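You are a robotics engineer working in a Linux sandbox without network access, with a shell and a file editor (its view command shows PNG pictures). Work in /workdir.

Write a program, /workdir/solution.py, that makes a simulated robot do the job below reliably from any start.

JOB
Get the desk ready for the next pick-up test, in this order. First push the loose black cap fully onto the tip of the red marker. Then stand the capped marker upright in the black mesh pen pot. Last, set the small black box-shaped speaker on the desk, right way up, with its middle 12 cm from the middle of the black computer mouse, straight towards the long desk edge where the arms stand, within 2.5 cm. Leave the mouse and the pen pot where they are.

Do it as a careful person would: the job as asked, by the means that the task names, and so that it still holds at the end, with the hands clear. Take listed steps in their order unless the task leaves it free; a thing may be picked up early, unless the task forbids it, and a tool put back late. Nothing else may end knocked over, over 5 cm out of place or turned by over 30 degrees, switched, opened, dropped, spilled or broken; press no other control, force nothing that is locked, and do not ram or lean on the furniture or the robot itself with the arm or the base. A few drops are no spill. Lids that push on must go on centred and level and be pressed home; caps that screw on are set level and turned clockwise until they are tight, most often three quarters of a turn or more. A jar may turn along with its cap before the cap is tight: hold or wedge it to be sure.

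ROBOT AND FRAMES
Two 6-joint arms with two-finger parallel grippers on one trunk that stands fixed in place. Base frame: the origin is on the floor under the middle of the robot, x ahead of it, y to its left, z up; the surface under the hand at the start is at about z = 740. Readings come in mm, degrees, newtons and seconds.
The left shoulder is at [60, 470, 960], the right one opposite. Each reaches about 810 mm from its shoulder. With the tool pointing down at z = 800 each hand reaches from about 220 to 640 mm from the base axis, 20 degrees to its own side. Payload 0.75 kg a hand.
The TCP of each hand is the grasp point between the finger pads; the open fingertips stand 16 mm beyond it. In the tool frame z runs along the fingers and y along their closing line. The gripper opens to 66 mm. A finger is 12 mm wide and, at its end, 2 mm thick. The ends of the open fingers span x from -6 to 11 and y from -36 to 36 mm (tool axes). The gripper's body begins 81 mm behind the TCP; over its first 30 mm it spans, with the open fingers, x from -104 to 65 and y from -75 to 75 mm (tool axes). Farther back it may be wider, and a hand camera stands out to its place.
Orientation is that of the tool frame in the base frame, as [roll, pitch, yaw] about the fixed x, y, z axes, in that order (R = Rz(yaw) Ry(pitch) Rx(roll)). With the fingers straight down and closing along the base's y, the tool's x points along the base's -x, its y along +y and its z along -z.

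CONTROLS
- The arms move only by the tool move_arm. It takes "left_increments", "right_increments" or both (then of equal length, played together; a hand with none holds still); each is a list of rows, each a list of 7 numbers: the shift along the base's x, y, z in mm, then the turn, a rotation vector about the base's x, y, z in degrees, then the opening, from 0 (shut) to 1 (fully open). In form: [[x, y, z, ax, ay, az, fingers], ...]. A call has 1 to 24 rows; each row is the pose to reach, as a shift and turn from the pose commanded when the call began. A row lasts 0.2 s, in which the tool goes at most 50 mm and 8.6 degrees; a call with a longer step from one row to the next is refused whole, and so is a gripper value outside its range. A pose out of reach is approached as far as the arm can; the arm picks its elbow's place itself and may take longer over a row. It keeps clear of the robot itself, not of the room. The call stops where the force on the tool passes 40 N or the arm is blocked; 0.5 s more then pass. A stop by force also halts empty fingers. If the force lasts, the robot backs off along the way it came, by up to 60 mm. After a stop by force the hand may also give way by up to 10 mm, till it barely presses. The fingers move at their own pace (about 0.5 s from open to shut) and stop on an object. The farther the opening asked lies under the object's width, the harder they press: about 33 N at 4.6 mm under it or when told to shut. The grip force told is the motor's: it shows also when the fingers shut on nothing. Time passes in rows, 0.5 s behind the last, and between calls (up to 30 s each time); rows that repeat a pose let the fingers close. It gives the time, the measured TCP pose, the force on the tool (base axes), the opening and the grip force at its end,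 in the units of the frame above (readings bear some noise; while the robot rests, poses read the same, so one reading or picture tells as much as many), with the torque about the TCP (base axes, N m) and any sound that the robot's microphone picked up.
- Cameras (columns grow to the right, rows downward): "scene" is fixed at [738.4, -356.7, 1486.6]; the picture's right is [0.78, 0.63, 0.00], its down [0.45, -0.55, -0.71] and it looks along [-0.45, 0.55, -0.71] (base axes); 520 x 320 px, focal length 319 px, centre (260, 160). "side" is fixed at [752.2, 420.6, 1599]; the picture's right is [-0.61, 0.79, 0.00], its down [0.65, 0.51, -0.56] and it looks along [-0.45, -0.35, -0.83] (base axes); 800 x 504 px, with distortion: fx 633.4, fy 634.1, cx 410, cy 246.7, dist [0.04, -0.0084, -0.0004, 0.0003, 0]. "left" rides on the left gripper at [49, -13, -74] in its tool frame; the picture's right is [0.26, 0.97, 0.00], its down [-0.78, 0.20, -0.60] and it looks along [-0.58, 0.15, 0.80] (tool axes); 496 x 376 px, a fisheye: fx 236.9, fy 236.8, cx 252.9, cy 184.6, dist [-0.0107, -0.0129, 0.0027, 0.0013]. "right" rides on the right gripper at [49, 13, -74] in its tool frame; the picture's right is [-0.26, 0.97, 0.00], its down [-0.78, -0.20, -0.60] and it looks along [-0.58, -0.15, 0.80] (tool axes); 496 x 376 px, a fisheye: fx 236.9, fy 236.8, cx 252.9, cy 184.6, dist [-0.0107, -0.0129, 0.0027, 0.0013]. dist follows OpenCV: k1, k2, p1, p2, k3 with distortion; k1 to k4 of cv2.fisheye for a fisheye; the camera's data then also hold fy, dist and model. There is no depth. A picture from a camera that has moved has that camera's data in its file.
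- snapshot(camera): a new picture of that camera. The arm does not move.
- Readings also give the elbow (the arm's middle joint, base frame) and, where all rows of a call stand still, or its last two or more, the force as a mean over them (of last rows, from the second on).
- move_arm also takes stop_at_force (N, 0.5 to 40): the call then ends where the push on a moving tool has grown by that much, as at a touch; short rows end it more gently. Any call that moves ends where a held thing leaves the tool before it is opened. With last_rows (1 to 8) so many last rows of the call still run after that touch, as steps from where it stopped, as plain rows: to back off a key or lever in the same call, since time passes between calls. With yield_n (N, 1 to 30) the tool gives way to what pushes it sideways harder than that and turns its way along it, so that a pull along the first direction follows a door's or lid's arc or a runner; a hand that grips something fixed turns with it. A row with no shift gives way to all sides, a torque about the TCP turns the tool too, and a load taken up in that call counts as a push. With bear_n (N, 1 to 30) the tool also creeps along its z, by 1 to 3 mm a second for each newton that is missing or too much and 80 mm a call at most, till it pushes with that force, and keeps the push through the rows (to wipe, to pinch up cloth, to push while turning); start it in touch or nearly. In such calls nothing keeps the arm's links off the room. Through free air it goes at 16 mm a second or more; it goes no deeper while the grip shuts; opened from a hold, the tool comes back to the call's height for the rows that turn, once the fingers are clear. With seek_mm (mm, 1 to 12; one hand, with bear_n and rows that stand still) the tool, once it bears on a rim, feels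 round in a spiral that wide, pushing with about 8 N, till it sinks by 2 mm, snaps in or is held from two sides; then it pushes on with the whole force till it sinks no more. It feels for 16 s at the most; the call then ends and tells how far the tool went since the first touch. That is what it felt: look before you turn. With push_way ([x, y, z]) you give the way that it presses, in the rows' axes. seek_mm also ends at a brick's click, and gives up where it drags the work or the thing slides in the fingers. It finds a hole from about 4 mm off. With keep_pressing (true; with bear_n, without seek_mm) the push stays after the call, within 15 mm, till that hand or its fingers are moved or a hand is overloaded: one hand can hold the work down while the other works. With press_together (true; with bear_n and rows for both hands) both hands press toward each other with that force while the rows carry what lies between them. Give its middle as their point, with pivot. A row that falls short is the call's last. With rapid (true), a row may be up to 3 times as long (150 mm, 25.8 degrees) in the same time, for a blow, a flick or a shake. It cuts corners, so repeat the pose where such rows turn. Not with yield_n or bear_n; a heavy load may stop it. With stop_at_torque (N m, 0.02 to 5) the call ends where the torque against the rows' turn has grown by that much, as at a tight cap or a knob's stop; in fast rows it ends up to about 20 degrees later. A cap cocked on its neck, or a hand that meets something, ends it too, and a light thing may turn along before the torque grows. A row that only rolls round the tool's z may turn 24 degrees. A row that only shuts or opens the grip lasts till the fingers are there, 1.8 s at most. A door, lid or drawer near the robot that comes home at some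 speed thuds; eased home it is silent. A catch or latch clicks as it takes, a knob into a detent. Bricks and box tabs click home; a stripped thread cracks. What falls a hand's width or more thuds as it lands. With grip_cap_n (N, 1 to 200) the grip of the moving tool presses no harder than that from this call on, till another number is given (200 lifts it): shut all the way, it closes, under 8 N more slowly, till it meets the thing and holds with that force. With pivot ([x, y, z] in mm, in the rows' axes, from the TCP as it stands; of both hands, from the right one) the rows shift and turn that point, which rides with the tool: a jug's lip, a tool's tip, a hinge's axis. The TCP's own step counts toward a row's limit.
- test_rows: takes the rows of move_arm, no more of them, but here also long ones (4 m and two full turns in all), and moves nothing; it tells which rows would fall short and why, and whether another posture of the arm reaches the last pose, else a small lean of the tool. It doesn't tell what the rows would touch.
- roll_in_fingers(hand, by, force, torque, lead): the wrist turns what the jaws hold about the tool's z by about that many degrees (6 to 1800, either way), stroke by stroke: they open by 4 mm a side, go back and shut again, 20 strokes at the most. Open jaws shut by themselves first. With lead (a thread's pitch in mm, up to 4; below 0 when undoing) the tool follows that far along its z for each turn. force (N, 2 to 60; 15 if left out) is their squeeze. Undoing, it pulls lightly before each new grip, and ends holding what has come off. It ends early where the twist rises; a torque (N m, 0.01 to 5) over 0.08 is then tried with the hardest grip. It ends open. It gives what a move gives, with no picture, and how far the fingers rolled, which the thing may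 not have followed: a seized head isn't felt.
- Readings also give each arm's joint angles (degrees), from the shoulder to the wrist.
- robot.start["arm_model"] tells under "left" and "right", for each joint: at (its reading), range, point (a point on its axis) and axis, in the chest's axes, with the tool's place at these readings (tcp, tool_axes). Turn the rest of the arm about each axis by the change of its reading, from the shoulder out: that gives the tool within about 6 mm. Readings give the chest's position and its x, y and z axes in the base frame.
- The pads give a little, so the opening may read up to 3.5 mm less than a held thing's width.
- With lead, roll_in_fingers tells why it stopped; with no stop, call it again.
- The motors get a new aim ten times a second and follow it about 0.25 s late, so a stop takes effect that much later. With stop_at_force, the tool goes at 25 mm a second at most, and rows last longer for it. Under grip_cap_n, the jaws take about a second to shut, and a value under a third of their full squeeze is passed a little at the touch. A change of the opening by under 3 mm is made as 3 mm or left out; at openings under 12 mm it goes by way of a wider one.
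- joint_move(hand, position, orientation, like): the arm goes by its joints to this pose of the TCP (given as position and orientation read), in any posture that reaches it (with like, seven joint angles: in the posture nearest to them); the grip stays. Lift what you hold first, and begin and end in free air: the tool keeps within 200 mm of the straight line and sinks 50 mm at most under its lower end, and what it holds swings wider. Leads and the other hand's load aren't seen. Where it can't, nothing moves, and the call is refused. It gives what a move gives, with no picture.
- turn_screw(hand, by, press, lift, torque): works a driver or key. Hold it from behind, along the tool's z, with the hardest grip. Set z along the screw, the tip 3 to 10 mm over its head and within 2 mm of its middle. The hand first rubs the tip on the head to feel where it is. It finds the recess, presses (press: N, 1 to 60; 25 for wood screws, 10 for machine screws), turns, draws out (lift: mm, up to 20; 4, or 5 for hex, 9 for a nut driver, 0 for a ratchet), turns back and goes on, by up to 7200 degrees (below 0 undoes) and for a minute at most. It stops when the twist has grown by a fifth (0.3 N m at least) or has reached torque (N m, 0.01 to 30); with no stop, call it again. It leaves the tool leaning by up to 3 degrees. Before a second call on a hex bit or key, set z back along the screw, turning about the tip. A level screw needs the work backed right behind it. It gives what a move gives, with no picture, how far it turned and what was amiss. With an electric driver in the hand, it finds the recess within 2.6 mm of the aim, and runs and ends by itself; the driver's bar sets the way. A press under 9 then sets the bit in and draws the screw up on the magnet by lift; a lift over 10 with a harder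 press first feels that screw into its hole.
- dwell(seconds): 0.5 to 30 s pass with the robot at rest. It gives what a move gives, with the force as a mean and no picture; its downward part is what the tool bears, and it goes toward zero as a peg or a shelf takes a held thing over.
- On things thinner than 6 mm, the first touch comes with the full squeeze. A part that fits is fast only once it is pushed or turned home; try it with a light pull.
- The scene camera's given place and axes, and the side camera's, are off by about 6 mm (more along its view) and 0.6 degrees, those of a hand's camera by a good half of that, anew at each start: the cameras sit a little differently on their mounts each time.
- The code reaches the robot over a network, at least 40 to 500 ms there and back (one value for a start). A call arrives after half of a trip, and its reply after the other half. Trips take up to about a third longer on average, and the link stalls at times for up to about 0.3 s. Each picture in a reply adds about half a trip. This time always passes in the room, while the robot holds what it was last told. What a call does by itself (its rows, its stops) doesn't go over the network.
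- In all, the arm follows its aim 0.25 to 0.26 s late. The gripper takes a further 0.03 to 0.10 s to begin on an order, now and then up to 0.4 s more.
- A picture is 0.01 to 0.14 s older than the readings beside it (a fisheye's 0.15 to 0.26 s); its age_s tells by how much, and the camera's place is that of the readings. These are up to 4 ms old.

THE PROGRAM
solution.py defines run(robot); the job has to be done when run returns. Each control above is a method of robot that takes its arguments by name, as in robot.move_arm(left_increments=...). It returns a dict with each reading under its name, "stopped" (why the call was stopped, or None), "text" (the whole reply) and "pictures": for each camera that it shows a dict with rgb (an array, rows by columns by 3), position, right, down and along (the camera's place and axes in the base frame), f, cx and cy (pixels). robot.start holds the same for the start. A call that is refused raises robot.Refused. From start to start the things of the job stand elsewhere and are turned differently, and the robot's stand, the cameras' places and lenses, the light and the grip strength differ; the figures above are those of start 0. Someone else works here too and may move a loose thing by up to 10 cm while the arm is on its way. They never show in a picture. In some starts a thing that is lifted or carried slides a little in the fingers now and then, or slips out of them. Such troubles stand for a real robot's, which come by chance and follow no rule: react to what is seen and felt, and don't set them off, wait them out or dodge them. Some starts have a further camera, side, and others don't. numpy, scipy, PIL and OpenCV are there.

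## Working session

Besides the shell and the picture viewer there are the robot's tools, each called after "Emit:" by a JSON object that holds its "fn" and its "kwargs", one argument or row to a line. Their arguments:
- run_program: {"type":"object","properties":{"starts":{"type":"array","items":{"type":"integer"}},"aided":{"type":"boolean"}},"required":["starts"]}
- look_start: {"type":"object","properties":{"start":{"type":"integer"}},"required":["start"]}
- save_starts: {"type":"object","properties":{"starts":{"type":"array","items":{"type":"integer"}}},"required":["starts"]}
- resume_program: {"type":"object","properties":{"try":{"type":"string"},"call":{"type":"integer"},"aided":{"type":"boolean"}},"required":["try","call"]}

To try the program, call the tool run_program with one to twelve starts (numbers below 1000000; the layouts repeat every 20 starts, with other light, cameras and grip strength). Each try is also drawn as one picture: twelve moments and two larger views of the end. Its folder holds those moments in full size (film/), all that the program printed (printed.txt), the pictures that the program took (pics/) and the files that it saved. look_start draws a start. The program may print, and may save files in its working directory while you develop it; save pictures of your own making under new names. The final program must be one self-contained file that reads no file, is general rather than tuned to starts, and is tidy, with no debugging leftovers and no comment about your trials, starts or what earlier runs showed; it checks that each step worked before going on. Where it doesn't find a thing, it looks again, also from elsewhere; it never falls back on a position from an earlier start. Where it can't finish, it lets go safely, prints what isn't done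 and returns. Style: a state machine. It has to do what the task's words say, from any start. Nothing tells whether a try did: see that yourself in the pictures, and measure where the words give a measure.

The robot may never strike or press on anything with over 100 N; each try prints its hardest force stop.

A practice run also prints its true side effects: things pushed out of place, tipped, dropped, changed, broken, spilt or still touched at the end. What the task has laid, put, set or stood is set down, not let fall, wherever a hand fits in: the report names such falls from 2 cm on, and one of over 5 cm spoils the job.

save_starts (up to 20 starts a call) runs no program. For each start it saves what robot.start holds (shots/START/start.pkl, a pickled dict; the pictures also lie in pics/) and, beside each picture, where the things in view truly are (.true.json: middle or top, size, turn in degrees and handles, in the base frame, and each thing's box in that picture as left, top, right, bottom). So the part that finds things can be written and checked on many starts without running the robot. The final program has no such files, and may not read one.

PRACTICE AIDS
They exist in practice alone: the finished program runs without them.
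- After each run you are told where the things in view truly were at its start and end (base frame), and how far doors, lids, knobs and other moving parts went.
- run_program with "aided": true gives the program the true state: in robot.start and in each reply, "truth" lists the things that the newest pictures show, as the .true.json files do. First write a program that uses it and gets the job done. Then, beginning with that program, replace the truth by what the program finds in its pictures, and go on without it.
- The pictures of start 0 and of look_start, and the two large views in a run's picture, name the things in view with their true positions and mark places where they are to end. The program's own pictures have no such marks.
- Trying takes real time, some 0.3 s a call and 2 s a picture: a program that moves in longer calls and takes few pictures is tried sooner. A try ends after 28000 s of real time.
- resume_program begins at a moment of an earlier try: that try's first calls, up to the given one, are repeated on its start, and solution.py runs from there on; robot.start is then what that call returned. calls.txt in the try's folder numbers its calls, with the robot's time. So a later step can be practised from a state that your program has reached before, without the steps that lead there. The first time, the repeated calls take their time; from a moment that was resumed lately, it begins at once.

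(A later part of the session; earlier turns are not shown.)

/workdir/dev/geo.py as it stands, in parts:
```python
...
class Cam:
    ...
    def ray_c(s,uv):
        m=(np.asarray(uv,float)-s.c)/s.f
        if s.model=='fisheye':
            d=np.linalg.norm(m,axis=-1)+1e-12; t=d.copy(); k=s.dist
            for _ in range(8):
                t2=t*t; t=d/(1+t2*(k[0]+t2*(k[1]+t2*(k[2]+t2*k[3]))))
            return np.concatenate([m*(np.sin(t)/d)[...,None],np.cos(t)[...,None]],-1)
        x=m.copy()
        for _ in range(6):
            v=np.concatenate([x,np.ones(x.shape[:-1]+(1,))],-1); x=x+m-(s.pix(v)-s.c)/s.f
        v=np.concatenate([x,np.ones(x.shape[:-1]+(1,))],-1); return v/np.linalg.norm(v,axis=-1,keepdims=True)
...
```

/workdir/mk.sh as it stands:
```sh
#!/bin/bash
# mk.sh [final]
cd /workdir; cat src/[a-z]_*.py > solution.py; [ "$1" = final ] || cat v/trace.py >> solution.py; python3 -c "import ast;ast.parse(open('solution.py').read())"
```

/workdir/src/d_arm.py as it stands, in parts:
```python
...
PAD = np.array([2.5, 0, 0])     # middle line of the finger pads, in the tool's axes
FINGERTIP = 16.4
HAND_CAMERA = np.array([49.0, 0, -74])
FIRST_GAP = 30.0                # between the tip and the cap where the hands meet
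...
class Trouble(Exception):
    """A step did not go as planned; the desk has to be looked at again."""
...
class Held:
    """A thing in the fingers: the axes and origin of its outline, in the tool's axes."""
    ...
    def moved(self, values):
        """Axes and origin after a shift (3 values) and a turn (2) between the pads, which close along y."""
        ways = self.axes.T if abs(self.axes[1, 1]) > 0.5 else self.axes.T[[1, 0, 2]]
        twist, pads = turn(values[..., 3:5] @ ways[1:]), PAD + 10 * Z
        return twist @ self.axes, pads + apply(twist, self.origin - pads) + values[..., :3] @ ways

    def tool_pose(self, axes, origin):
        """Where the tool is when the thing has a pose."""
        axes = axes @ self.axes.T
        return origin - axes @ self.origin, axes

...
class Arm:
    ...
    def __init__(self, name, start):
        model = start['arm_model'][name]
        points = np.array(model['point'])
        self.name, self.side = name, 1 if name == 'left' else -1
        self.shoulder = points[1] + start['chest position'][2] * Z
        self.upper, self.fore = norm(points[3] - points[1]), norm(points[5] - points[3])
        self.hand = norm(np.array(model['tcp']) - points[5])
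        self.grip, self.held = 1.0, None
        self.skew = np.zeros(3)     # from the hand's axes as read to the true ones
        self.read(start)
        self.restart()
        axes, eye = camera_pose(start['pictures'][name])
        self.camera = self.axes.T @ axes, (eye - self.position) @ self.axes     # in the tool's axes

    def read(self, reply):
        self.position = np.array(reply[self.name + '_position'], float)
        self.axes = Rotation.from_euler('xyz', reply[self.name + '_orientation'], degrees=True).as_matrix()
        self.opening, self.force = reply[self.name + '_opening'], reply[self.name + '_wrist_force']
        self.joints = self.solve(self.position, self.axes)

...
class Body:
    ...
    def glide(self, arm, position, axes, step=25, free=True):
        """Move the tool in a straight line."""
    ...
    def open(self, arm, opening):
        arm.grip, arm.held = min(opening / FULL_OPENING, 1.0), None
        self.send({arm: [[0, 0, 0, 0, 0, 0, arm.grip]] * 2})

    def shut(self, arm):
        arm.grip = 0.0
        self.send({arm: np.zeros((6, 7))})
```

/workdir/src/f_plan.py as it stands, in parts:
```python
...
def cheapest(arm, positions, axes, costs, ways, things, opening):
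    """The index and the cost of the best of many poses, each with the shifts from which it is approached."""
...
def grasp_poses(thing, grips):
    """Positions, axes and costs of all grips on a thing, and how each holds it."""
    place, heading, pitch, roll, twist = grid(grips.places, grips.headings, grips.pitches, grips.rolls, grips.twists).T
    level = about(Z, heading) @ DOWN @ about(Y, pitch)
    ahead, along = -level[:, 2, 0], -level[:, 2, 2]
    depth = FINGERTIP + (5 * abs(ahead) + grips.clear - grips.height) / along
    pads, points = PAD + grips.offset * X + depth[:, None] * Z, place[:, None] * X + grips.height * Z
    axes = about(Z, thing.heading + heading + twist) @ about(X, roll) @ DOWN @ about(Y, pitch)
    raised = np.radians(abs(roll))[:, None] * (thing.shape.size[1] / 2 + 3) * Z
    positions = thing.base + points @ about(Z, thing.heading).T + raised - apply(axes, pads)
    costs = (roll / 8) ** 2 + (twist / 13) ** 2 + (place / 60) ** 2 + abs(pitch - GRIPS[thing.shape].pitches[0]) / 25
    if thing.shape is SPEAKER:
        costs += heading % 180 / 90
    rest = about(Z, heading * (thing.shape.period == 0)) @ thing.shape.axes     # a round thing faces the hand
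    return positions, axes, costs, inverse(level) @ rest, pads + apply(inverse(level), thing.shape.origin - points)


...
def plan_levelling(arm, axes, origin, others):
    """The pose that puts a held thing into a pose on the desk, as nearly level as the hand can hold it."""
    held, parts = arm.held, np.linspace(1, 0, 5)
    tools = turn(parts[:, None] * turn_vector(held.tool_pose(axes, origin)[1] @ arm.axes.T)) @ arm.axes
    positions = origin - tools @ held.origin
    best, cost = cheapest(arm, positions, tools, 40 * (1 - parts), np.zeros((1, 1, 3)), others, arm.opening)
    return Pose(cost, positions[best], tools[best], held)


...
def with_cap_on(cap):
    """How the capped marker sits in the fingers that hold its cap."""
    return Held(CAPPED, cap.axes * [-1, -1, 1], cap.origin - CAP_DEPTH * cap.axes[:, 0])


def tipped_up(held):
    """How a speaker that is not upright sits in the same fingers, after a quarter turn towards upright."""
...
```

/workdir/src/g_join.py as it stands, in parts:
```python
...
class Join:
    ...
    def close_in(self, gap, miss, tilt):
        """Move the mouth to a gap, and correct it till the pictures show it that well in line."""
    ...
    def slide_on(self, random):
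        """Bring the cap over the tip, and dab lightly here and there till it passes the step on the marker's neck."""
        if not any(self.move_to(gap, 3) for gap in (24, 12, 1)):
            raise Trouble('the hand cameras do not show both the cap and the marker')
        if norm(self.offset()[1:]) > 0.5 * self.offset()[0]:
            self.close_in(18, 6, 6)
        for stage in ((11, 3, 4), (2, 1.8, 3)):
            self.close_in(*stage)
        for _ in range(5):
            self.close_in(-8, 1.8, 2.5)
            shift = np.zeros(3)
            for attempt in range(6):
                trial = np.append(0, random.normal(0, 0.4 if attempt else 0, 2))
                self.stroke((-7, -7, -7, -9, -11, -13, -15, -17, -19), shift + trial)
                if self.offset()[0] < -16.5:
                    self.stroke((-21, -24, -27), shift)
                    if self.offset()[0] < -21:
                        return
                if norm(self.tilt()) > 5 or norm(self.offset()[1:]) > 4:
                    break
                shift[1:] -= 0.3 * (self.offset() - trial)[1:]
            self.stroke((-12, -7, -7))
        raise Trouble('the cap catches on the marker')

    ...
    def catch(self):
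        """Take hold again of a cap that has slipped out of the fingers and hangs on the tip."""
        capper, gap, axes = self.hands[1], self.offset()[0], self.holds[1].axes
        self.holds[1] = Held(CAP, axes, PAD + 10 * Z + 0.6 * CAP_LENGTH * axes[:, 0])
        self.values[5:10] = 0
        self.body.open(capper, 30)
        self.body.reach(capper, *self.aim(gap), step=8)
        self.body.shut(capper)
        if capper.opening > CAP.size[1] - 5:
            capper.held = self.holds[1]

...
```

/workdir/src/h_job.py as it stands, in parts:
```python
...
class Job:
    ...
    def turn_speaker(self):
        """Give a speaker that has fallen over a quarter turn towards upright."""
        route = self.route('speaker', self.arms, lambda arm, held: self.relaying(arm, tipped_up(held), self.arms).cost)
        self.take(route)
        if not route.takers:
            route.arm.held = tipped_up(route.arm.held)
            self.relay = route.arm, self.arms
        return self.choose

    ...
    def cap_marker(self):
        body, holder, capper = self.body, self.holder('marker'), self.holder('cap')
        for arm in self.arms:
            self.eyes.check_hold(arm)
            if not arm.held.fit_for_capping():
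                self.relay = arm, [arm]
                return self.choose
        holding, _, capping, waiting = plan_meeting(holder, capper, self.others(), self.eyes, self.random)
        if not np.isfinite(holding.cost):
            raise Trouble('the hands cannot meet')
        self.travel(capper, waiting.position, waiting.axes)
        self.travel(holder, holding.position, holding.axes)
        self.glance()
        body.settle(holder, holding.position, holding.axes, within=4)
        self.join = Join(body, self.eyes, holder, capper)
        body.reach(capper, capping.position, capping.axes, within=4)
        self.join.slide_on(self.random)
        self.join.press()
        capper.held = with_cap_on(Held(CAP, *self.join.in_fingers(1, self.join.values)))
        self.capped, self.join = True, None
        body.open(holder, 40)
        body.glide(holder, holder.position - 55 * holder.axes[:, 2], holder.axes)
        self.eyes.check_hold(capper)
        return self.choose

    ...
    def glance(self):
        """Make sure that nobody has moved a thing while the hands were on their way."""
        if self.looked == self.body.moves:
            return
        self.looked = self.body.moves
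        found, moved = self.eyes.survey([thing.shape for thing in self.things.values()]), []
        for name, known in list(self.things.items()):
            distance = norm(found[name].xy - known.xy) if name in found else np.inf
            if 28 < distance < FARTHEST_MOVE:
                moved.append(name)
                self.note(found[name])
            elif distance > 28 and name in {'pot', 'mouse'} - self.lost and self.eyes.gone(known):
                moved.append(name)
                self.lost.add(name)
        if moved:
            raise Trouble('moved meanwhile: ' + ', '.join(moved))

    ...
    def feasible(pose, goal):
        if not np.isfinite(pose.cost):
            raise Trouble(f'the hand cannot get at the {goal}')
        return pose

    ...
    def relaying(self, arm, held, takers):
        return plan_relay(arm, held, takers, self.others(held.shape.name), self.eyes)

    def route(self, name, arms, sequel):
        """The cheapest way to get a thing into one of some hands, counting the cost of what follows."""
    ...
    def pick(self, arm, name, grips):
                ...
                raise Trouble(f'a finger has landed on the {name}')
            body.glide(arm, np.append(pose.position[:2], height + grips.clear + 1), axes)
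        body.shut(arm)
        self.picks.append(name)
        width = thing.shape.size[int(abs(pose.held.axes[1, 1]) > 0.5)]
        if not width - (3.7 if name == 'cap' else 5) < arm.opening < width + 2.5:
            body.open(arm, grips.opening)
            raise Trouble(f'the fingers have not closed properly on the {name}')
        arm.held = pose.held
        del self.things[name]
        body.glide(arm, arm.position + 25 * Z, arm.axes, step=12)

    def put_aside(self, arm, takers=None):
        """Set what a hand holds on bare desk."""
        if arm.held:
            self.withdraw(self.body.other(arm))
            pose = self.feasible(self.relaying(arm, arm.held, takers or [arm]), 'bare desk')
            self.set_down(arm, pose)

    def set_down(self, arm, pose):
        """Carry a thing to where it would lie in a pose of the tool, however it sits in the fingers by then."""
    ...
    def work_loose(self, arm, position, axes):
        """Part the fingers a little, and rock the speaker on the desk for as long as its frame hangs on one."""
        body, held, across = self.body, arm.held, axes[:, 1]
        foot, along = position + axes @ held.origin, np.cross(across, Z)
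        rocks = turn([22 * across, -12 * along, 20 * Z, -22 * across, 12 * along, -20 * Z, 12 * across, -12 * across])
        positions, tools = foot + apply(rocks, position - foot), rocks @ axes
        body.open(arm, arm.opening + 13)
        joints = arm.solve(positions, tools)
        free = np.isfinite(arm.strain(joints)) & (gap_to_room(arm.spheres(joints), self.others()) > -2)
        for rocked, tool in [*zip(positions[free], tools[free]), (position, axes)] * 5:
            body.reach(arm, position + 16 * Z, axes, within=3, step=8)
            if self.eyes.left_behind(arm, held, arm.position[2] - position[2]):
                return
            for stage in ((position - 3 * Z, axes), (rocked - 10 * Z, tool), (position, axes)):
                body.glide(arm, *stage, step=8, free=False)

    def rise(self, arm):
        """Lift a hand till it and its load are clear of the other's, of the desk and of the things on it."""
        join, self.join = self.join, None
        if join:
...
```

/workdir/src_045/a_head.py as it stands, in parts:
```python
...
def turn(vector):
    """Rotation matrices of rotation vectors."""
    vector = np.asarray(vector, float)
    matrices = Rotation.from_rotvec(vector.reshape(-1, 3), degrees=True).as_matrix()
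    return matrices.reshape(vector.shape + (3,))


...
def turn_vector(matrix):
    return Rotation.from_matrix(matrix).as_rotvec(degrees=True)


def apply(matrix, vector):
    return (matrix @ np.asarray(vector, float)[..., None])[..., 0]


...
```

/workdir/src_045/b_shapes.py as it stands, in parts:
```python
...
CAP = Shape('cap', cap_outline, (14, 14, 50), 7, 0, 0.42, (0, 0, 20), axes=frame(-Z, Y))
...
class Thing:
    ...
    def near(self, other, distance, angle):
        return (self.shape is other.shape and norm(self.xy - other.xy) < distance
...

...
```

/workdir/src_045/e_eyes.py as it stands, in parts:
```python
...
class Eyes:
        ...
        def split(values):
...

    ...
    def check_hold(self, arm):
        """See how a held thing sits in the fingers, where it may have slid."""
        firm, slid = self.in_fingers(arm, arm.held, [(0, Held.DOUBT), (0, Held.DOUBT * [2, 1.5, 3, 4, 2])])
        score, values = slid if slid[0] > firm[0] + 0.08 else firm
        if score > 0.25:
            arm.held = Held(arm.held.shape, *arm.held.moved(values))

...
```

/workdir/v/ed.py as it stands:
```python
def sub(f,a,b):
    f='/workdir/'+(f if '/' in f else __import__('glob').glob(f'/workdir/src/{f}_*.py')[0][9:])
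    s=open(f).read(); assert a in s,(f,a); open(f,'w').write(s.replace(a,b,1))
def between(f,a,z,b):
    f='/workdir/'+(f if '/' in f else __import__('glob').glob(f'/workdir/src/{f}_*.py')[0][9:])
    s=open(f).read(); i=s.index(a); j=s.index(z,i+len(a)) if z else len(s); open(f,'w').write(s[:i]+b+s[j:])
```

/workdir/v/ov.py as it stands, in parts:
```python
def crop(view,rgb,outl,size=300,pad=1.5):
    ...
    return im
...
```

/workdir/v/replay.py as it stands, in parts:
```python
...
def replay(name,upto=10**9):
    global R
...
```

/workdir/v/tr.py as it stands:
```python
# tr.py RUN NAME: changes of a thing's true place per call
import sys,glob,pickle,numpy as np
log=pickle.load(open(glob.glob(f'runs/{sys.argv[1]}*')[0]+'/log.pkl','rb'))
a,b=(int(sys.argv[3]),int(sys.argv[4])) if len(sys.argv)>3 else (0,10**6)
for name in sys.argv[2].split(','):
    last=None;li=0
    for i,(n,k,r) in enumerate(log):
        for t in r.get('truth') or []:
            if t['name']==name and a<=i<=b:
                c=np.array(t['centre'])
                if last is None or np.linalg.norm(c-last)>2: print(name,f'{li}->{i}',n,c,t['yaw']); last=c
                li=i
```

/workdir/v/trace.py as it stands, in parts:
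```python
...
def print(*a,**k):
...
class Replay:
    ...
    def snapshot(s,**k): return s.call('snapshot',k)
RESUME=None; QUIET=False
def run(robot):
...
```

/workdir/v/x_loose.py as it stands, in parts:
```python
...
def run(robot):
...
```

```bash
cd /workdir && cat > /tmp/e1.py <<'E'
exec(open('/workdir/v/ed.py').read())
sub('g',"""        for _ in range(5):
            self.close_in(-8, 1.8, 2.5)
            shift = np.zeros(3)
            for attempt in range(6):""","""        for _ in range(8):
            self.close_in(-8, 1.8, 2.5)
            shift = np.zeros(3)
            for attempt in range(4):""")
# A1
sub('h',"""            if 28 < distance < FARTHEST_MOVE:
                moved.append(name)""","""            turned = distance <= 28 and found[name].score > 1 and not known.near(found[name], 30, 60)
            if 28 < distance < FARTHEST_MOVE or (turned and name == 'marker'):
                moved.append(name)""")
# A2
sub('f',"""    positions = origin - tools @ held.origin
    best, cost = cheapest(arm, positions, tools, 40""","""    positions = level_position + (level_axes - tools) @ PINCH
    best, cost = cheapest(arm, positions, tools, 40""")
sub('f',"""    tools = turn(parts[:, None] * turn_vector(held.tool_pose(axes, origin)[1] @ arm.axes.T)) @ arm.axes
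""","""    level_position, level_axes = held.tool_pose(axes, origin)
    tools = turn(parts[:, None] * turn_vector(level_axes @ arm.axes.T)) @ arm.axes
""")
sub('d',"""FINGERTIP = 16.4
""","""PINCH = PAD + 10 * Z            # the point about which a held thing swings
FINGERTIP = 16.4
""")
sub('d',"""        twist, pads = turn(values[..., 3:5] @ ways[1:]), PAD + 10 * Z
        return twist @ self.axes, pads + apply(twist, self.origin - pads) + values[..., :3] @ ways""",
"""        twist = turn(values[..., 3:5] @ ways[1:])
        return twist @ self.axes, PINCH + apply(twist, self.origin - PINCH) + values[..., :3] @ ways""")
sub('g',"Held(CAP, axes, PAD + 10 * Z + 0.6","Held(CAP, axes, PINCH + 0.6")
# A3
sub('e',"""        if score > 0.25:
            arm.held""","""        if score > (0.25 if arm.held.shape.name == 'speaker' else 0.41):
            arm.held""")
# A4
sub('d',"""        self.grip, self.held = 1.0, None
""","""        self.grip, self.held = 1.0, None
        self.taken = None           # how the held thing sat in the fingers at first
""")
sub('h',"""        arm.held = pose.held
        del self""","""        arm.held = arm.taken = pose.held
        del self""")
sub('h',"        capper.held = with_cap_on(","        capper.held = capper.taken = with_cap_on(")
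sub('h',"            route.arm.held = tipped_up(","            route.arm.held = route.arm.taken = tipped_up(")
sub('h',"""            pose = self.feasible(self.relaying(arm, arm.held, takers or [arm]), 'bare desk')
            self.set_down(arm, pose)
""","""            pose = self.relaying(arm, arm.held, takers or [arm])
            if not np.isfinite(pose.cost):
                pose = self.relaying(arm, arm.taken, self.arms)
            self.set_down(arm, self.feasible(pose, 'bare desk'))
""")
# B
sub('h',"(position, axes)] * 5:","(position, axes)] * 3:")
sub('h',"""                body.glide(arm, *stage, step=8, free=False)
""","""                body.glide(arm, *stage, step=8, free=False)
        body.shut(arm)
        arm.held, self.relay = held, (arm, self.arms)
        raise Trouble('the speaker does not come off the finger here')
""")
sub('f',"""        costs += heading % 180 / 90
""","""        costs += np.where(heading % 180, 1, 1.5 * (pitch < -30))    # its long sides catch on slanting fingers
""")
E
python3 /tmp/e1.py && sed -i "s/^RESUME=None/RESUME=('045_start93',213)/" v/trace.py && ./mk.sh && grep -n "" runs/045_start93/trace.txt | tail -32 | cut -c1-170; sed -n 205,222p runs/045_start93/calls.txt | cut -c1-100
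```

```text
247:[682 1321s]    seen mou 1.77 e1 | pot 0.95 e1
248:[682 1321s]    red_in True
249:[687 1333s]    seen mou 1.77 e1 | pot 0.90 e1
250:[692 1340s]    seen mou 1.37 e1 | pot 0.94 e1
251:[692 1340s]    red_in True
252:[697 1352s]    seen mou 1.38 e2 | pot 0.95 e2
253:[702 1360s]    seen mou 1.80 e2 | pot 0.94 e1
254:[702 1360s]    red_in True
255:[707 1371s]    seen mou 1.25 e2 | pot 0.90 e3
256:[712 1380s]    seen mou 1.23 e2 | pot 0.93 e4
257:[712 1380s]    red_in True
258:!! survey: the speaker is not in sight
259:[712 1380s] == recover
260:[712 1380s] == survey
261:[717 1390s]    facing SPEAKER 175 true -155.0 88
262:[717 1390s]    seen mou 1.82 e1 | pot 0.97 e1 | spe 0.35 e657
263:[722 1398s]    seen mou 1.77 e1 | pot 0.97 e1
264:[722 1398s]    red_in True
265:[727 1411s]    seen mou 1.77 e1 | pot 0.93 e1
266:[732 1419s]    seen mou 1.36 e1 | pot 0.93 e1
267:[732 1419s]    red_in True
268:[737 1431s]    seen mou 1.39 e2 | pot 0.96 e2
269:[742 1440s]    seen mou 1.78 e1 | pot 0.98 e1
270:[742 1440s]    red_in True
271:[747 1451s]    seen mou 1.23 e2 | pot 0.91 e3
272:[752 1460s]    seen mou 1.23 e2 | pot 0.91 e4
273:[752 1460s]    red_in True
274:!! survey: the speaker is not in sight
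275:[752 1460s] == give_up
276:[757 1471s]    seen mou 1.22 e2 | pot 0.53 e3
277:!! Not done: setting the speaker down before the mouse
278:!! 759 calls, picks ['marker', 'cap', 'speaker'] pecks 3
205 368.0 s snapshot
206 371.1 s snapshot
207 374.8 s move_arm
208 376.6 s move_arm
209 377.8 s move_arm
210 379.6 s move_arm
211 381.4 s move_arm
212 383.2 s move_arm
213 385.7 s move_arm
214 387.6 s move_arm
215 389.9 s move_arm
216 392.5 s move_arm
217 394.3 s move_arm
218 394.6 s snapshot
219 398.3 s move_arm
220 401.3 s move_arm
221 404.9 s move_arm
222 406.7 s move_arm
```

```bash
cd /workdir && cat v/replay.py; grep -n "speaker" runs/045_start93/trace.txt | head -8 | cut -c1-170; cat > /tmp/r.py <<'E'
exec(open('v/replay.py').read())
VERBOSE=True
try: run(Replay('045_start93',213))
except End: pass
E
timeout 500 python3 /tmp/r.py 2>&1 | tail -22 | cut -c1-170
```

```text
import sys,glob,pickle
for f in sorted(glob.glob('/workdir/'+__import__('os').environ.get('SRC','src')+'/[a-z]_*.py'))+['/workdir/v/trace.py','/workdir/v/ov.py']: exec(compile(open(f).read(),f,'exec'))
def replay(name,upto=10**9):
    global R
    globals()['VERBOSE']=True; R=Replay(name,upto)
    try: run(R)
    except End: pass
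    return R
55:[165 281s] == take speaker left 9.6 (-43,) []
63:[195 352s] == place_speaker
81:!! survey: moved meanwhile: speaker
97:!! survey: the speaker is not in sight
114:[361 695s] == take speaker right 4.7 (-43,) []
118:!! fetch_speaker: the speaker is not where it was
133:!! survey: the speaker is not in sight
148:!! survey: the speaker is not in sight
[0 0s]    seen mou [665. -51.] h1 s1.24 e[ 0. -3.] | pot [452. 177.] h-0 s0.94 e[-0. -3.] | spe [674. 128.] h149 s1.64 e[-0. -2.] | mar [463.  46.] h0 s1.35 e[ 0. -4.] | 
[0 0s] == take marker right 4.0 (28,) []
[213 386s]    touch 2.6 [-15.6, 16.6, 9.8]
DIVERGED at 2
```

Emit:
{"fn": "resume_program", "kwargs": {
  "try": "045_start93",
  "call": 213,
  "aided": true
}}

```text
start 93: the program ran to its end; ended at 723 s after 165 calls; force stops 0; side effects: none; picture: runs/047_start93/film.png
truly, at the start (base frame, mm): red marker middle [463.0, 50.0, 746.0], turned -90.0 degrees; pen pot middle [452.0, 180.0, 789.0], turned -35.0 degrees; small speaker middle [674.0, 130.0, 750.0], turned -29.0 degrees; desk top [645.0, -300.0, 740.0], turned -90.0 degrees; computer mouse middle [665.0, -48.0, 760.0], turned -89.0 degrees; red marker cap middle [550.0, 30.0, 765.0], turned -90.0 degrees
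truly, at the end (base frame, mm): red marker middle [451.0, 167.0, 807.0], turned -98.0 degrees; pen pot middle [452.0, 180.0, 789.0], turned -35.0 degrees; small speaker middle [534.0, -50.0, 750.0], turned 100.0 degrees; desk top [645.0, -300.0, 740.0], turned -90.0 degrees; computer mouse middle [665.0, -48.0, 760.0], turned -89.0 degrees; red marker cap middle [451.0, 167.0, 857.0], turned -165.0 degrees; mouse mat middle [570.0, 370.0, 742.0], turned -87.0 degrees; small usb plug middle [642.0, -312.0, 772.0], turned -2.0 degrees
truly, parts that move: main mouse button turns from 0 (shut) to 2 (open) degrees: -0 at the start, -0 to -0 on the way, -0 at the end; menu mouse button turns from 0 (shut) to 2 (open) degrees: -0 at the start, -0 to -0 on the way, -0 at the end; scroll wheel turns from 0 (shut) to 360 (open) degrees: -0 at the start, -0 to -0 on the way, -0 at the end; forward arrow key slides from 0 (shut) to 2 (open) mm: -0 at the start, -0 to -0 on the way, -0 at the end; down arrow key slides from 0 (shut) to 2 (open) mm: -0 at the start, -0 to -0 on the way, -0 at the end; back arrow key slides from 0 (shut) to 2 (open) mm: -0 at the start, -0 to -0 on the way, -0 at the end; board power socket slides from 0 (shut) to 0 (open) mm: 0 at the start, 0 to 0 on the way, 0 at the end; page down key slides from 0 (shut) to 2 (open) mm: -0 at the start, -0 to -0 on the way, -0 at the end
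place_speaker: the speaker does not come off the finger here
The desk is ready.
379 calls, picks ['marker', 'cap', 'speaker', 'speaker'] pecks 3
```

```bash
cd /workdir && grep -n "take speaker" runs/047_start93/trace.txt | head -1; sed -n '55,200p' runs/047_start93/trace.txt | cut -c1-190; python3 v/tr.py 047_start93 'small speaker' 213 380 | cut -c1-120 | tail -50
```

```text
55:[165 281s] == take speaker left 11.1 (-43,) []
[165 281s] == take speaker left 11.1 (-43,) []
[170 292s]    seen mou 1.31 e3 | pot 0.92 e3 | spe 1.31 e3
[175 304s]    seen mou 1.01 e2 | spe 1.49 e1
[175 304s]    close spe [676. 130.] h148 s0.78 e[2. 0.] z-1 skew [ 1.2 -0.8  1.7]
[180 314s]    seen mou 1.22 e1 | spe 1.49 e1
[180 314s]    close spe [677. 128.] h149 s0.75 e[ 3. -2.] z1 skew [0.3 0.1 1.7]
[192 345s]    touch -0.5 [-15.6, 6.4, 9.5]
[194 348s]    shut left 33.3 32.1
[195 352s] == place_speaker
[199 352s]    seen mou 1.25 e3
[205 366s]    seen mou 1.14 e2 | pot 0.49 e3
[206 366s]    in_fingers [(0.36, array([ 0.9, -0. ,  1.6,  4.8, -0. ])), (0.44, array([22.2, -2. , 11.1, -7. , -0.9]))]
[213 386s]    touch 2.6 [-15.6, 16.6, 9.8]
[218 425s]    in_fingers [(0.41, array([ 0. , -7.5, -0.7, -4.3, -2.1])), (0.26, array([ -2.1,  -7.5, -15.7,  -0.4,   2.1]))]
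[223 439s]    in_fingers [(0.4, array([ 0.3, -7.6, -0.8, -4.3, -1.5])), (0.26, array([ -2.5,  -7.7, -16.1,  -0. ,   1.7]))]
[229 451s]    in_fingers [(0.44, array([ 0.3, -7.5, -0.8, -4.9, -1.7])), (0.27, array([ -2.1,  -7.5, -15.9,  -0.2,   2. ]))]
[235 465s]    in_fingers [(0.41, array([ 0.1, -7.5, -0.8, -4.7, -1.6])), (0.27, array([ -1.9,  -7.3, -15.6,  -0.7,   2.5]))]
[240 476s]    in_fingers [(0.42, array([ 0.2, -7.5, -0.9, -5. , -1.3])), (0.27, array([ -1.7,  -7.2, -15.4,  -0.8,   2.7]))]
[245 489s]    in_fingers [(0.45, array([ 0.1, -7.5, -1. , -5.6, -1.4])), (0.27, array([ -1.8,  -7.2, -15.5,  -0.7,   2.6]))]
[249 500s]    shut left 33.3 31.9
!! place_speaker: the speaker does not come off the finger here
[249 500s] == recover
[250 503s] == survey
[254 503s]    seen mou 0.81 e2 | pot 0.49 e3
[261 523s]    seen mou 0.80 e1 | pot 0.51 e2
[266 530s]    seen mou 1.21 e1 | pot 0.50 e2
[266 530s]    red_in True
[266 530s] == pass_on
[271 539s]    seen mou 0.80 e1 | pot 0.51 e2
[277 551s]    seen mou 0.80 e2 | pot 0.49 e2
[278 551s]    in_fingers [(0.37, array([-1.2,  0.1, -1.7, -5.3, -0.1])), (0.53, array([-7.8, -1.1, -5. , -0.3, -1.1]))]
[285 565s]    touch 4.3 [-8.7, 12.7, 11.5]
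[289 569s]    in_fingers [(0.57, array([ 0.1, -6.5, -0.1, -0.8,  1.6])), (0.29, array([  1.4,  -8.4, -12.9,  -0.3,  -0.4]))]
[294 576s]    in_fingers [(0.6, array([ 1.2, -6.7,  0.7,  0.4, -0.2])), (0.26, array([  0.3,  -7.8, -15.2,  -0.3,  -0.6]))]
[299 586s]    in_fingers [(0.04, array([-1.7, -0.8,  0. ,  0.2,  0.1])), (0.72, array([  1.2,  -1.6, -17.7,  -0.2,   6.4]))]
[301 590s] == survey
[305 590s]    seen mou 0.79 e3 | pot 0.50 e4 | spe 1.43 e2
[310 601s]    seen mou 1.40 e1 | pot 0.90 e1 | spe 1.61 e1
[315 611s]    seen mou 1.81 e2 | pot 0.89 e2 | spe 1.22 e2
[315 611s]    red_in True
[315 611s] == take speaker right 2.8 (-35,) []
[320 625s]    seen mou 1.20 e1 | pot 0.51 e1 | spe 1.54 e1
[325 636s]    seen mou 0.80 e1 | pot 0.89 e3 | spe 1.43 e4
[325 636s]    close spe [290.  -9.] h50 s0.80 e[-4. -4.] z-2 skew [ 2.4 -0.  -1.5]
[330 644s]    seen mou 0.81 e2 | pot 0.85 e3 | spe 1.32 e4
[330 644s]    close spe [290.  -8.] h50 s0.72 e[-4. -3.] z-1 skew [ 2.3  0.6 -1.4]
[336 659s]    touch 0.3 [-14.0, -19.1, 11.4]
[338 662s]    shut right 44.2 32.1
[339 664s] == place_speaker
[343 664s]    seen mou 0.81 e3 | pot 0.66 e4
[349 676s]    seen mou 0.82 e1 | pot 0.49 e2
[350 676s]    in_fingers [(0.63, array([ 0.9,  0.1, -0.5, -1.1,  0.1])), (0.71, array([  6.9,   0.2, -11.2, -24.2,   0.3]))]
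[357 691s]    touch 1.2 [-8.0, -9.6, 9.5]
[362 697s]    in_fingers [(0.13, array([-2. , -1.3, -0.2,  0.2,  0.5])), (0.63, array([ -2.3,  -1.7, -17.6,  -1.5,   0.6]))]
[364 700s] == survey
[368 700s]    seen mou 1.23 e1 | pot 0.48 e2 | spe 0.97 e1
[373 710s]    seen mou 1.82 e1 | pot 0.95 e1 | spe 1.43 e1
[378 721s]    seen mou 1.80 e1 | pot 0.90 e1 | spe 1.67 e1
[378 721s]    red_in True
!! The desk is ready.
!! 379 calls, picks ['marker', 'cap', 'speaker', 'speaker'] pecks 3
small speaker 227->228 move_arm [552. -50. 767.] -45.0
small speaker 229->230 move_arm [552. -51. 755.] -45.0
small speaker 230->231 move_arm [553. -52. 752.] -45.0
small speaker 231->232 move_arm [553. -49. 755.] -45.0
small speaker 232->233 move_arm [551. -48. 764.] -44.0
small speaker 233->234 move_arm [552. -51. 766.] -44.0
small speaker 235->236 move_arm [555. -52. 759.] -45.0
small speaker 236->237 move_arm [554. -52. 751.] -45.0
small speaker 237->238 move_arm [554. -52. 756.] -45.0
small speaker 238->239 move_arm [552. -50. 766.] -45.0
small speaker 240->241 move_arm [553. -52. 758.] -44.0
small speaker 241->242 move_arm [554. -52. 752.] -45.0
small speaker 242->243 move_arm [553. -50. 755.] -44.0
small speaker 243->244 move_arm [552. -50. 766.] -44.0
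small speaker 245->246 move_arm [554. -53. 759.] -45.0
small speaker 246->247 move_arm [553. -52. 752.] -45.0
small speaker 247->248 move_arm [554. -51. 755.] -45.0
small speaker 248->249 move_arm [551. -56. 759.] -45.0
small speaker 249->250 move_arm [552. -54. 776.] -44.0
small speaker 254->255 move_arm [ 559.    2. 1153.] -54.0
small speaker 255->256 move_arm [457. 251. 995.] -107.0
small speaker 256->257 move_arm [301. 319. 780.] -143.0
small speaker 271->272 move_arm [324. -53. 915.] -141.0
small speaker 272->273 move_arm [284.  -5. 771.] -142.0
small speaker 278->279 move_arm [295.   4. 762.] -141.0
small speaker 279->280 move_arm [295.   1. 766.] -141.0
small speaker 280->281 move_arm [292.   2. 765.] -142.0
small speaker 281->282 move_arm [293.   3. 758.] -141.0
small speaker 282->283 move_arm [294.   3. 755.] -141.0
small speaker 283->284 move_arm [294.   2. 753.] -141.0
small speaker 286->287 move_arm [298.  -1. 753.] -142.0
small speaker 287->288 move_arm [298.  -2. 766.] -142.0
small speaker 289->290 move_arm [299.  -4. 753.] -142.0
small speaker 290->291 move_arm [294.  -9. 758.] -144.0
small speaker 291->292 move_arm [298.  -2. 757.] -143.0
small speaker 292->293 move_arm [296.   1. 770.] -143.0
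small speaker 294->295 move_arm [300.  -3. 754.] -143.0
small speaker 295->296 move_arm [301. -10. 752.] -142.0
small speaker 296->297 move_arm [294.  -5. 750.] -133.0
small speaker 337->338 move_arm [292.  -6. 750.] -133.0
small speaker 338->339 move_arm [292.  -5. 773.] -133.0
small speaker 343->344 move_arm [512. -34. 853.] 118.0
small speaker 344->345 move_arm [533. -45. 786.] 102.0
small speaker 350->351 move_arm [533. -54. 763.] 99.0
small speaker 351->352 move_arm [536. -52. 766.] 100.0
small speaker 352->353 move_arm [536. -52. 760.] 99.0
small speaker 353->354 move_arm [535. -53. 755.] 99.0
small speaker 354->355 move_arm [534. -53. 750.] 99.0
small speaker 355->356 move_arm [536. -51. 751.] 100.0
small speaker 358->359 move_arm [534. -50. 750.] 100.0
```

```bash
cd /workdir && cat > v/holds.py <<'E'
import glob,re,sys,numpy as np
from numpy import array
for f in sorted(glob.glob('runs/0*/trace.txt')):
    if f.split('/')[1][:3]<sys.argv[1]: continue
    L=open(f).read().split('\n'); st='';what=''
    for i,l in enumerate(L):
        if '== take' in l: what=l.split()[4]
        elif '==' in l: st=l.split()[-1]
        if 'in_fingers' in l and ('seen' in L[i-1] or '==' in L[i-1] or 'cap_marker' in L[i-2] or 'look' in L[i-1]):
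            t=l.split('in_fingers')[1]; t=re.sub(r'(?<=[\d.])\s+(?=[-\d])',',',t); a,b=eval(t)
            if b[0]>a[0]+0.04: print(f.split('/')[1],l.split()[0],st,what,a[0],a[1],b[0],b[1],'ACC' if b[0]>a[0]+0.08 else '')
E
python3 v/holds.py 035
```

```text
035_start40 [129 cap_marker cap 0.73 [-1.4  0.1  0.5 -3.2  0.4] 0.78 [ -1.7   0.7  -8.8 -15.3  -0.4] 
035_start40 [266 place_speaker speaker 0.76 [-0.7 -0.   1.6  4.3 -0.2] 0.82 [-5.4 -0.9 -4.6 23.7 -1.8] 
035_start41 [507 place_speaker speaker 0.56 [-0.1  0.  -1.7 -0.9  0.2] 0.76 [ 8.5 -0.2 -5.1  6.2  0.4] ACC
035_start46 [121 cap_marker cap 0.73 [-0.3 -0.1 -0.5 -2.6  0.3] 0.78 [-0.6  0.5 -4.8 -7.9 -0.6] 
035_start49 [192 place_speaker speaker 0.73 [ 4.3  0.4 -1.9 -3.  -0.2] 0.83 [10.1  0.  -4.5 -7.2 -0.3] ACC
035_start51 [194 place_speaker speaker 0.65 [ 5.6 -0.  -6.   7.6  0.3] 0.88 [ -4.5  -0.7 -13.2  -4.1   0.8] ACC
035_start53 [122 stand_marker cap 0.89 [-0.4  0.1 -0.5  0.1  0.1] 0.94 [-3.5  0.6 -3.7  0.8  0.2] 
035_start57 [209 pass_on speaker 0.66 [-0.6  0.1 -0.1 -3.   0.1] 0.75 [-13.1   0.9  -5.5   4.6   1.2] ACC
037_start46 [121 cap_marker cap 0.73 [-0.3 -0.1 -0.5 -2.6  0.3] 0.78 [-0.6  0.5 -4.8 -7.9 -0.6] 
040_start46 [121 cap_marker cap 0.73 [-0.3 -0.1 -0.5 -2.6  0.3] 0.78 [-0.6  0.5 -4.8 -7.9 -0.6] 
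041_start40 [315 pass_on speaker 0.66 [-3.2  0.1 -1.5 -6.5 -0.1] 0.83 [-10.4  -0.6  -3.9  -3.8  -0.7] ACC
041_start40 [379 place_speaker speaker 0.81 [-1.2  0.2 -1.4  0.8  0.1] 0.94 [-6.   0.  -4.4  5.2 -0. ] ACC
041_start46 [233 place_speaker speaker 0.71 [-1.  -0.2 -3.   2.2 -0.4] 0.84 [-7.8 -0.  -6.3  8.2 -0.5] ACC
041_start52 [165 cap_marker cap 0.45 [-2.5  0.3  1.1 -1.   0.2] 0.55 [-8.9  0.9  6.2 -7.8  1.8] ACC
041_start58 [263 place_speaker speaker 0.78 [-0.5  0.3  0.1 -0.4  0.5] 0.88 [-5.  -0.1 -2.5 -5.6  0.9] ACC
041_start59 [60 cap_marker cap 0.69 [-3.4  0.4  0.6 -2.3 -0.1] 0.78 [-0.1  0.2  0.1  3.1 -0.8] ACC
041_start59 [61 cap_marker cap 0.91 [-0.7 -0.3 -0.6 -3.4  0.2] 0.97 [-0.6  0.3 -5.2 -8.5 -0.6] 
041_start60 [302 cap_marker cap 0.52 [-0.1  0.   0.1  1.   0.1] 0.6 [15.7  0.1 -1.2 24.6 -0.5] 
041_start61 [283 place_speaker speaker 0.4 [ 4.3 -0.  -3.9 -2.2 -0. ] 0.49 [ 2.1 -0.6 -8.1 -4.8 -0.8] ACC
041_start62 [253 place_speaker speaker 0.76 [-0.5 -0.4 -0.9  0.2 -0.4] 0.85 [-8.4 -1.  -9.5 21.3 -1.5] ACC
041_start63 [121 stand_marker cap 0.87 [-0.1  0.2  0.1  0.1  0.1] 0.92 [-3.3  0.7 -3.   0.7  0.3] 
041_start64 [274 place_speaker speaker 0.46 [ 0.6 -0.5  3.7  8.3 -0.5] 0.51 [-4.  -0.7 -0.4 45.3 -0.1] 
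041_start65 [389 place_speaker speaker 0.63 [-4.3  0.5 -9.   8.7 -0.1] 0.75 [-7.   0.3 -6.8 -6.4 -0.5] ACC
042_start62 [209 place_speaker speaker 0.86 [ 0.7 -0.3 -1.1  0.4 -0.4] 0.94 [-4.9 -0.1 -6.8 11.7 -0.2] 
042_start63 [133 stand_marker cap 0.87 [0.  0.2 0.3 0.1 0.2] 0.93 [-3.7  0.8 -3.4  0.7  0.3] 
042_start67 [60 cap_marker cap 0.77 [-3.  -0.5  1.4 -0.8  0.1] 0.82 [-3.5 -0.4  2.8  0.7  0.2] 
042_start68 [197 place_speaker speaker 0.63 [-2.4 -0.6 -1.4  1.4 -0.4] 0.79 [ -6.   -0.5  -8.4 -12.9  -0.5] ACC
042_start69 [86 cap_marker cap 0.63 [-1.4  0.6  0.8 -0.2  0.3] 0.77 [-3.3  0.5  6.5  7.1 -0.1] ACC
042_start69 [230 place_speaker speaker 0.59 [ 2.5  0.1 -0.5  1.  -0. ] 0.81 [11.5  0.4 -4.1 -4.9 -1.4] ACC
042_start71 [228 place_speaker speaker 0.89 [-2.8 -0.1 -0.3 -0.9 -0. ] 0.94 [-5.1 -0.3 -1.5 -3.3  0.3] 
042_start73 [355 pass_on speaker 0.78 [-2.4 -0.1 -0.3  1.8 -0. ] 0.85 [-4.  -0.1 -0.9  3.   0.1] 
043_start72 [181 cap_marker cap 0.61 [-1.4 -0.2 -3.4 21.1 -0.2] 0.71 [ 0.5  0.1 -7.8 22.3  0.4] ACC
043_start76 [203 place_speaker speaker 0.65 [ 3.3 -0.1 -0.7 -3.1 -0.1] 0.79 [ 7.7  0.1 -3.3 -7.3 -0.3] ACC
043_start77 [126 stand_marker cap 0.7 [ 2.5 -0.2  0.3  0.7 -0. ] 0.77 [-0.1 -0.4  1.3 -1.1 -0.4] 
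043_start77 [199 pass_on speaker 0.51 [-4.7  0.7 -3.8  1.4  0.4] 0.69 [-9.9  0.7 -6.5  5.6  0.9] ACC
043_start78 [282 place_speaker speaker 0.67 [-8.4 -0.   4.3  8.6  0.2] 0.78 [-14.4   0.4   1.6   5.6   0.5] ACC
043_start79 [55 cap_marker cap 0.75 [-1.5  0.2 -0.6 -1.  -0.2] 0.88 [ 0.7 -0.  -1.9  2.2 -0.6] ACC
043_start83 [196 pass_on speaker 0.65 [ 3.4  0.3  0.8 -9.3  0.1] 0.79 [-6.3  0.3 -9.2 11.3  0.7] ACC
043_start83 [260 place_speaker speaker 0.69 [ 1.5 -0.1 -0.8 -1.3  0.3] 0.74 [ -5.1  -0.2   3.2 -84.8   0.4] 
044_start81 [343 place_speaker speaker 0.71 [ 3.5 -0.3 -0.3 -2.2 -0.1] 0.85 [-1.3 -1.4 -3.4  2.8 -1.4] ACC
045_start81 [64 pass_on marker 0.11 [-0.9  0.  -0.2 -1.1 -0.2] 0.36 [ -0.1   0.5  -6.3 -54.    0.5] ACC
045_start85 [199 place_speaker speaker 0.43 [ 2.7  0.  -4.2  2.1 -0. ] 0.58 [ -6.6   0.3 -12.6   8.9   0. ] ACC
045_start89 [136 cap_marker cap 0.54 [-0.7  0.4  0.9 -1.5  0.2] 0.72 [-1.5  0.5  5.1  4.9 -0. ] ACC
045_start93 [206 place_speaker speaker 0.36 [ 0.9 -0.   1.6  4.8 -0. ] 0.44 [22.2 -2.  11.1 -7.  -0.9] 
045_start95 [54 cap_marker cap 0.68 [-2.1 -0.4  1.3 -1.4 -0.1] 0.77 [-1.7 -0.3  2.5  1.9 -0.4] ACC
045_start95 [264 place_speaker speaker 0.72 [-1.4  0.  -2.5 -1.8  0.1] 0.79 [-2.  -0.2 -3.7 -5.7  0.8] 
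047_start93 [206 place_speaker speaker 0.36 [ 0.9 -0.   1.6  4.8 -0. ] 0.44 [22.2 -2.  11.1 -7.  -0.9] 
047_start93 [278 pass_on speaker 0.37 [-1.2  0.1 -1.7 -5.3 -0.1] 0.53 [-7.8 -1.1 -5.  -0.3 -1.1] ACC
047_start93 [350 place_speaker speaker 0.63 [ 0.9  0.1 -0.5 -1.1  0.1] 0.71 [  6.9   0.2 -11.2 -24.2   0.3] 
```

```bash
cd /workdir && sed -i "s/^RESUME=('045_start93',213)/RESUME=None/" v/trace.py && grep -n "^RESUME" v/trace.py && ./mk.sh && rm -rf src_048 && cp -r src src_048 && awk 'length>120' src/*.py | wc -l
```

```text
95:RESUME=None; QUIET=False
0
```

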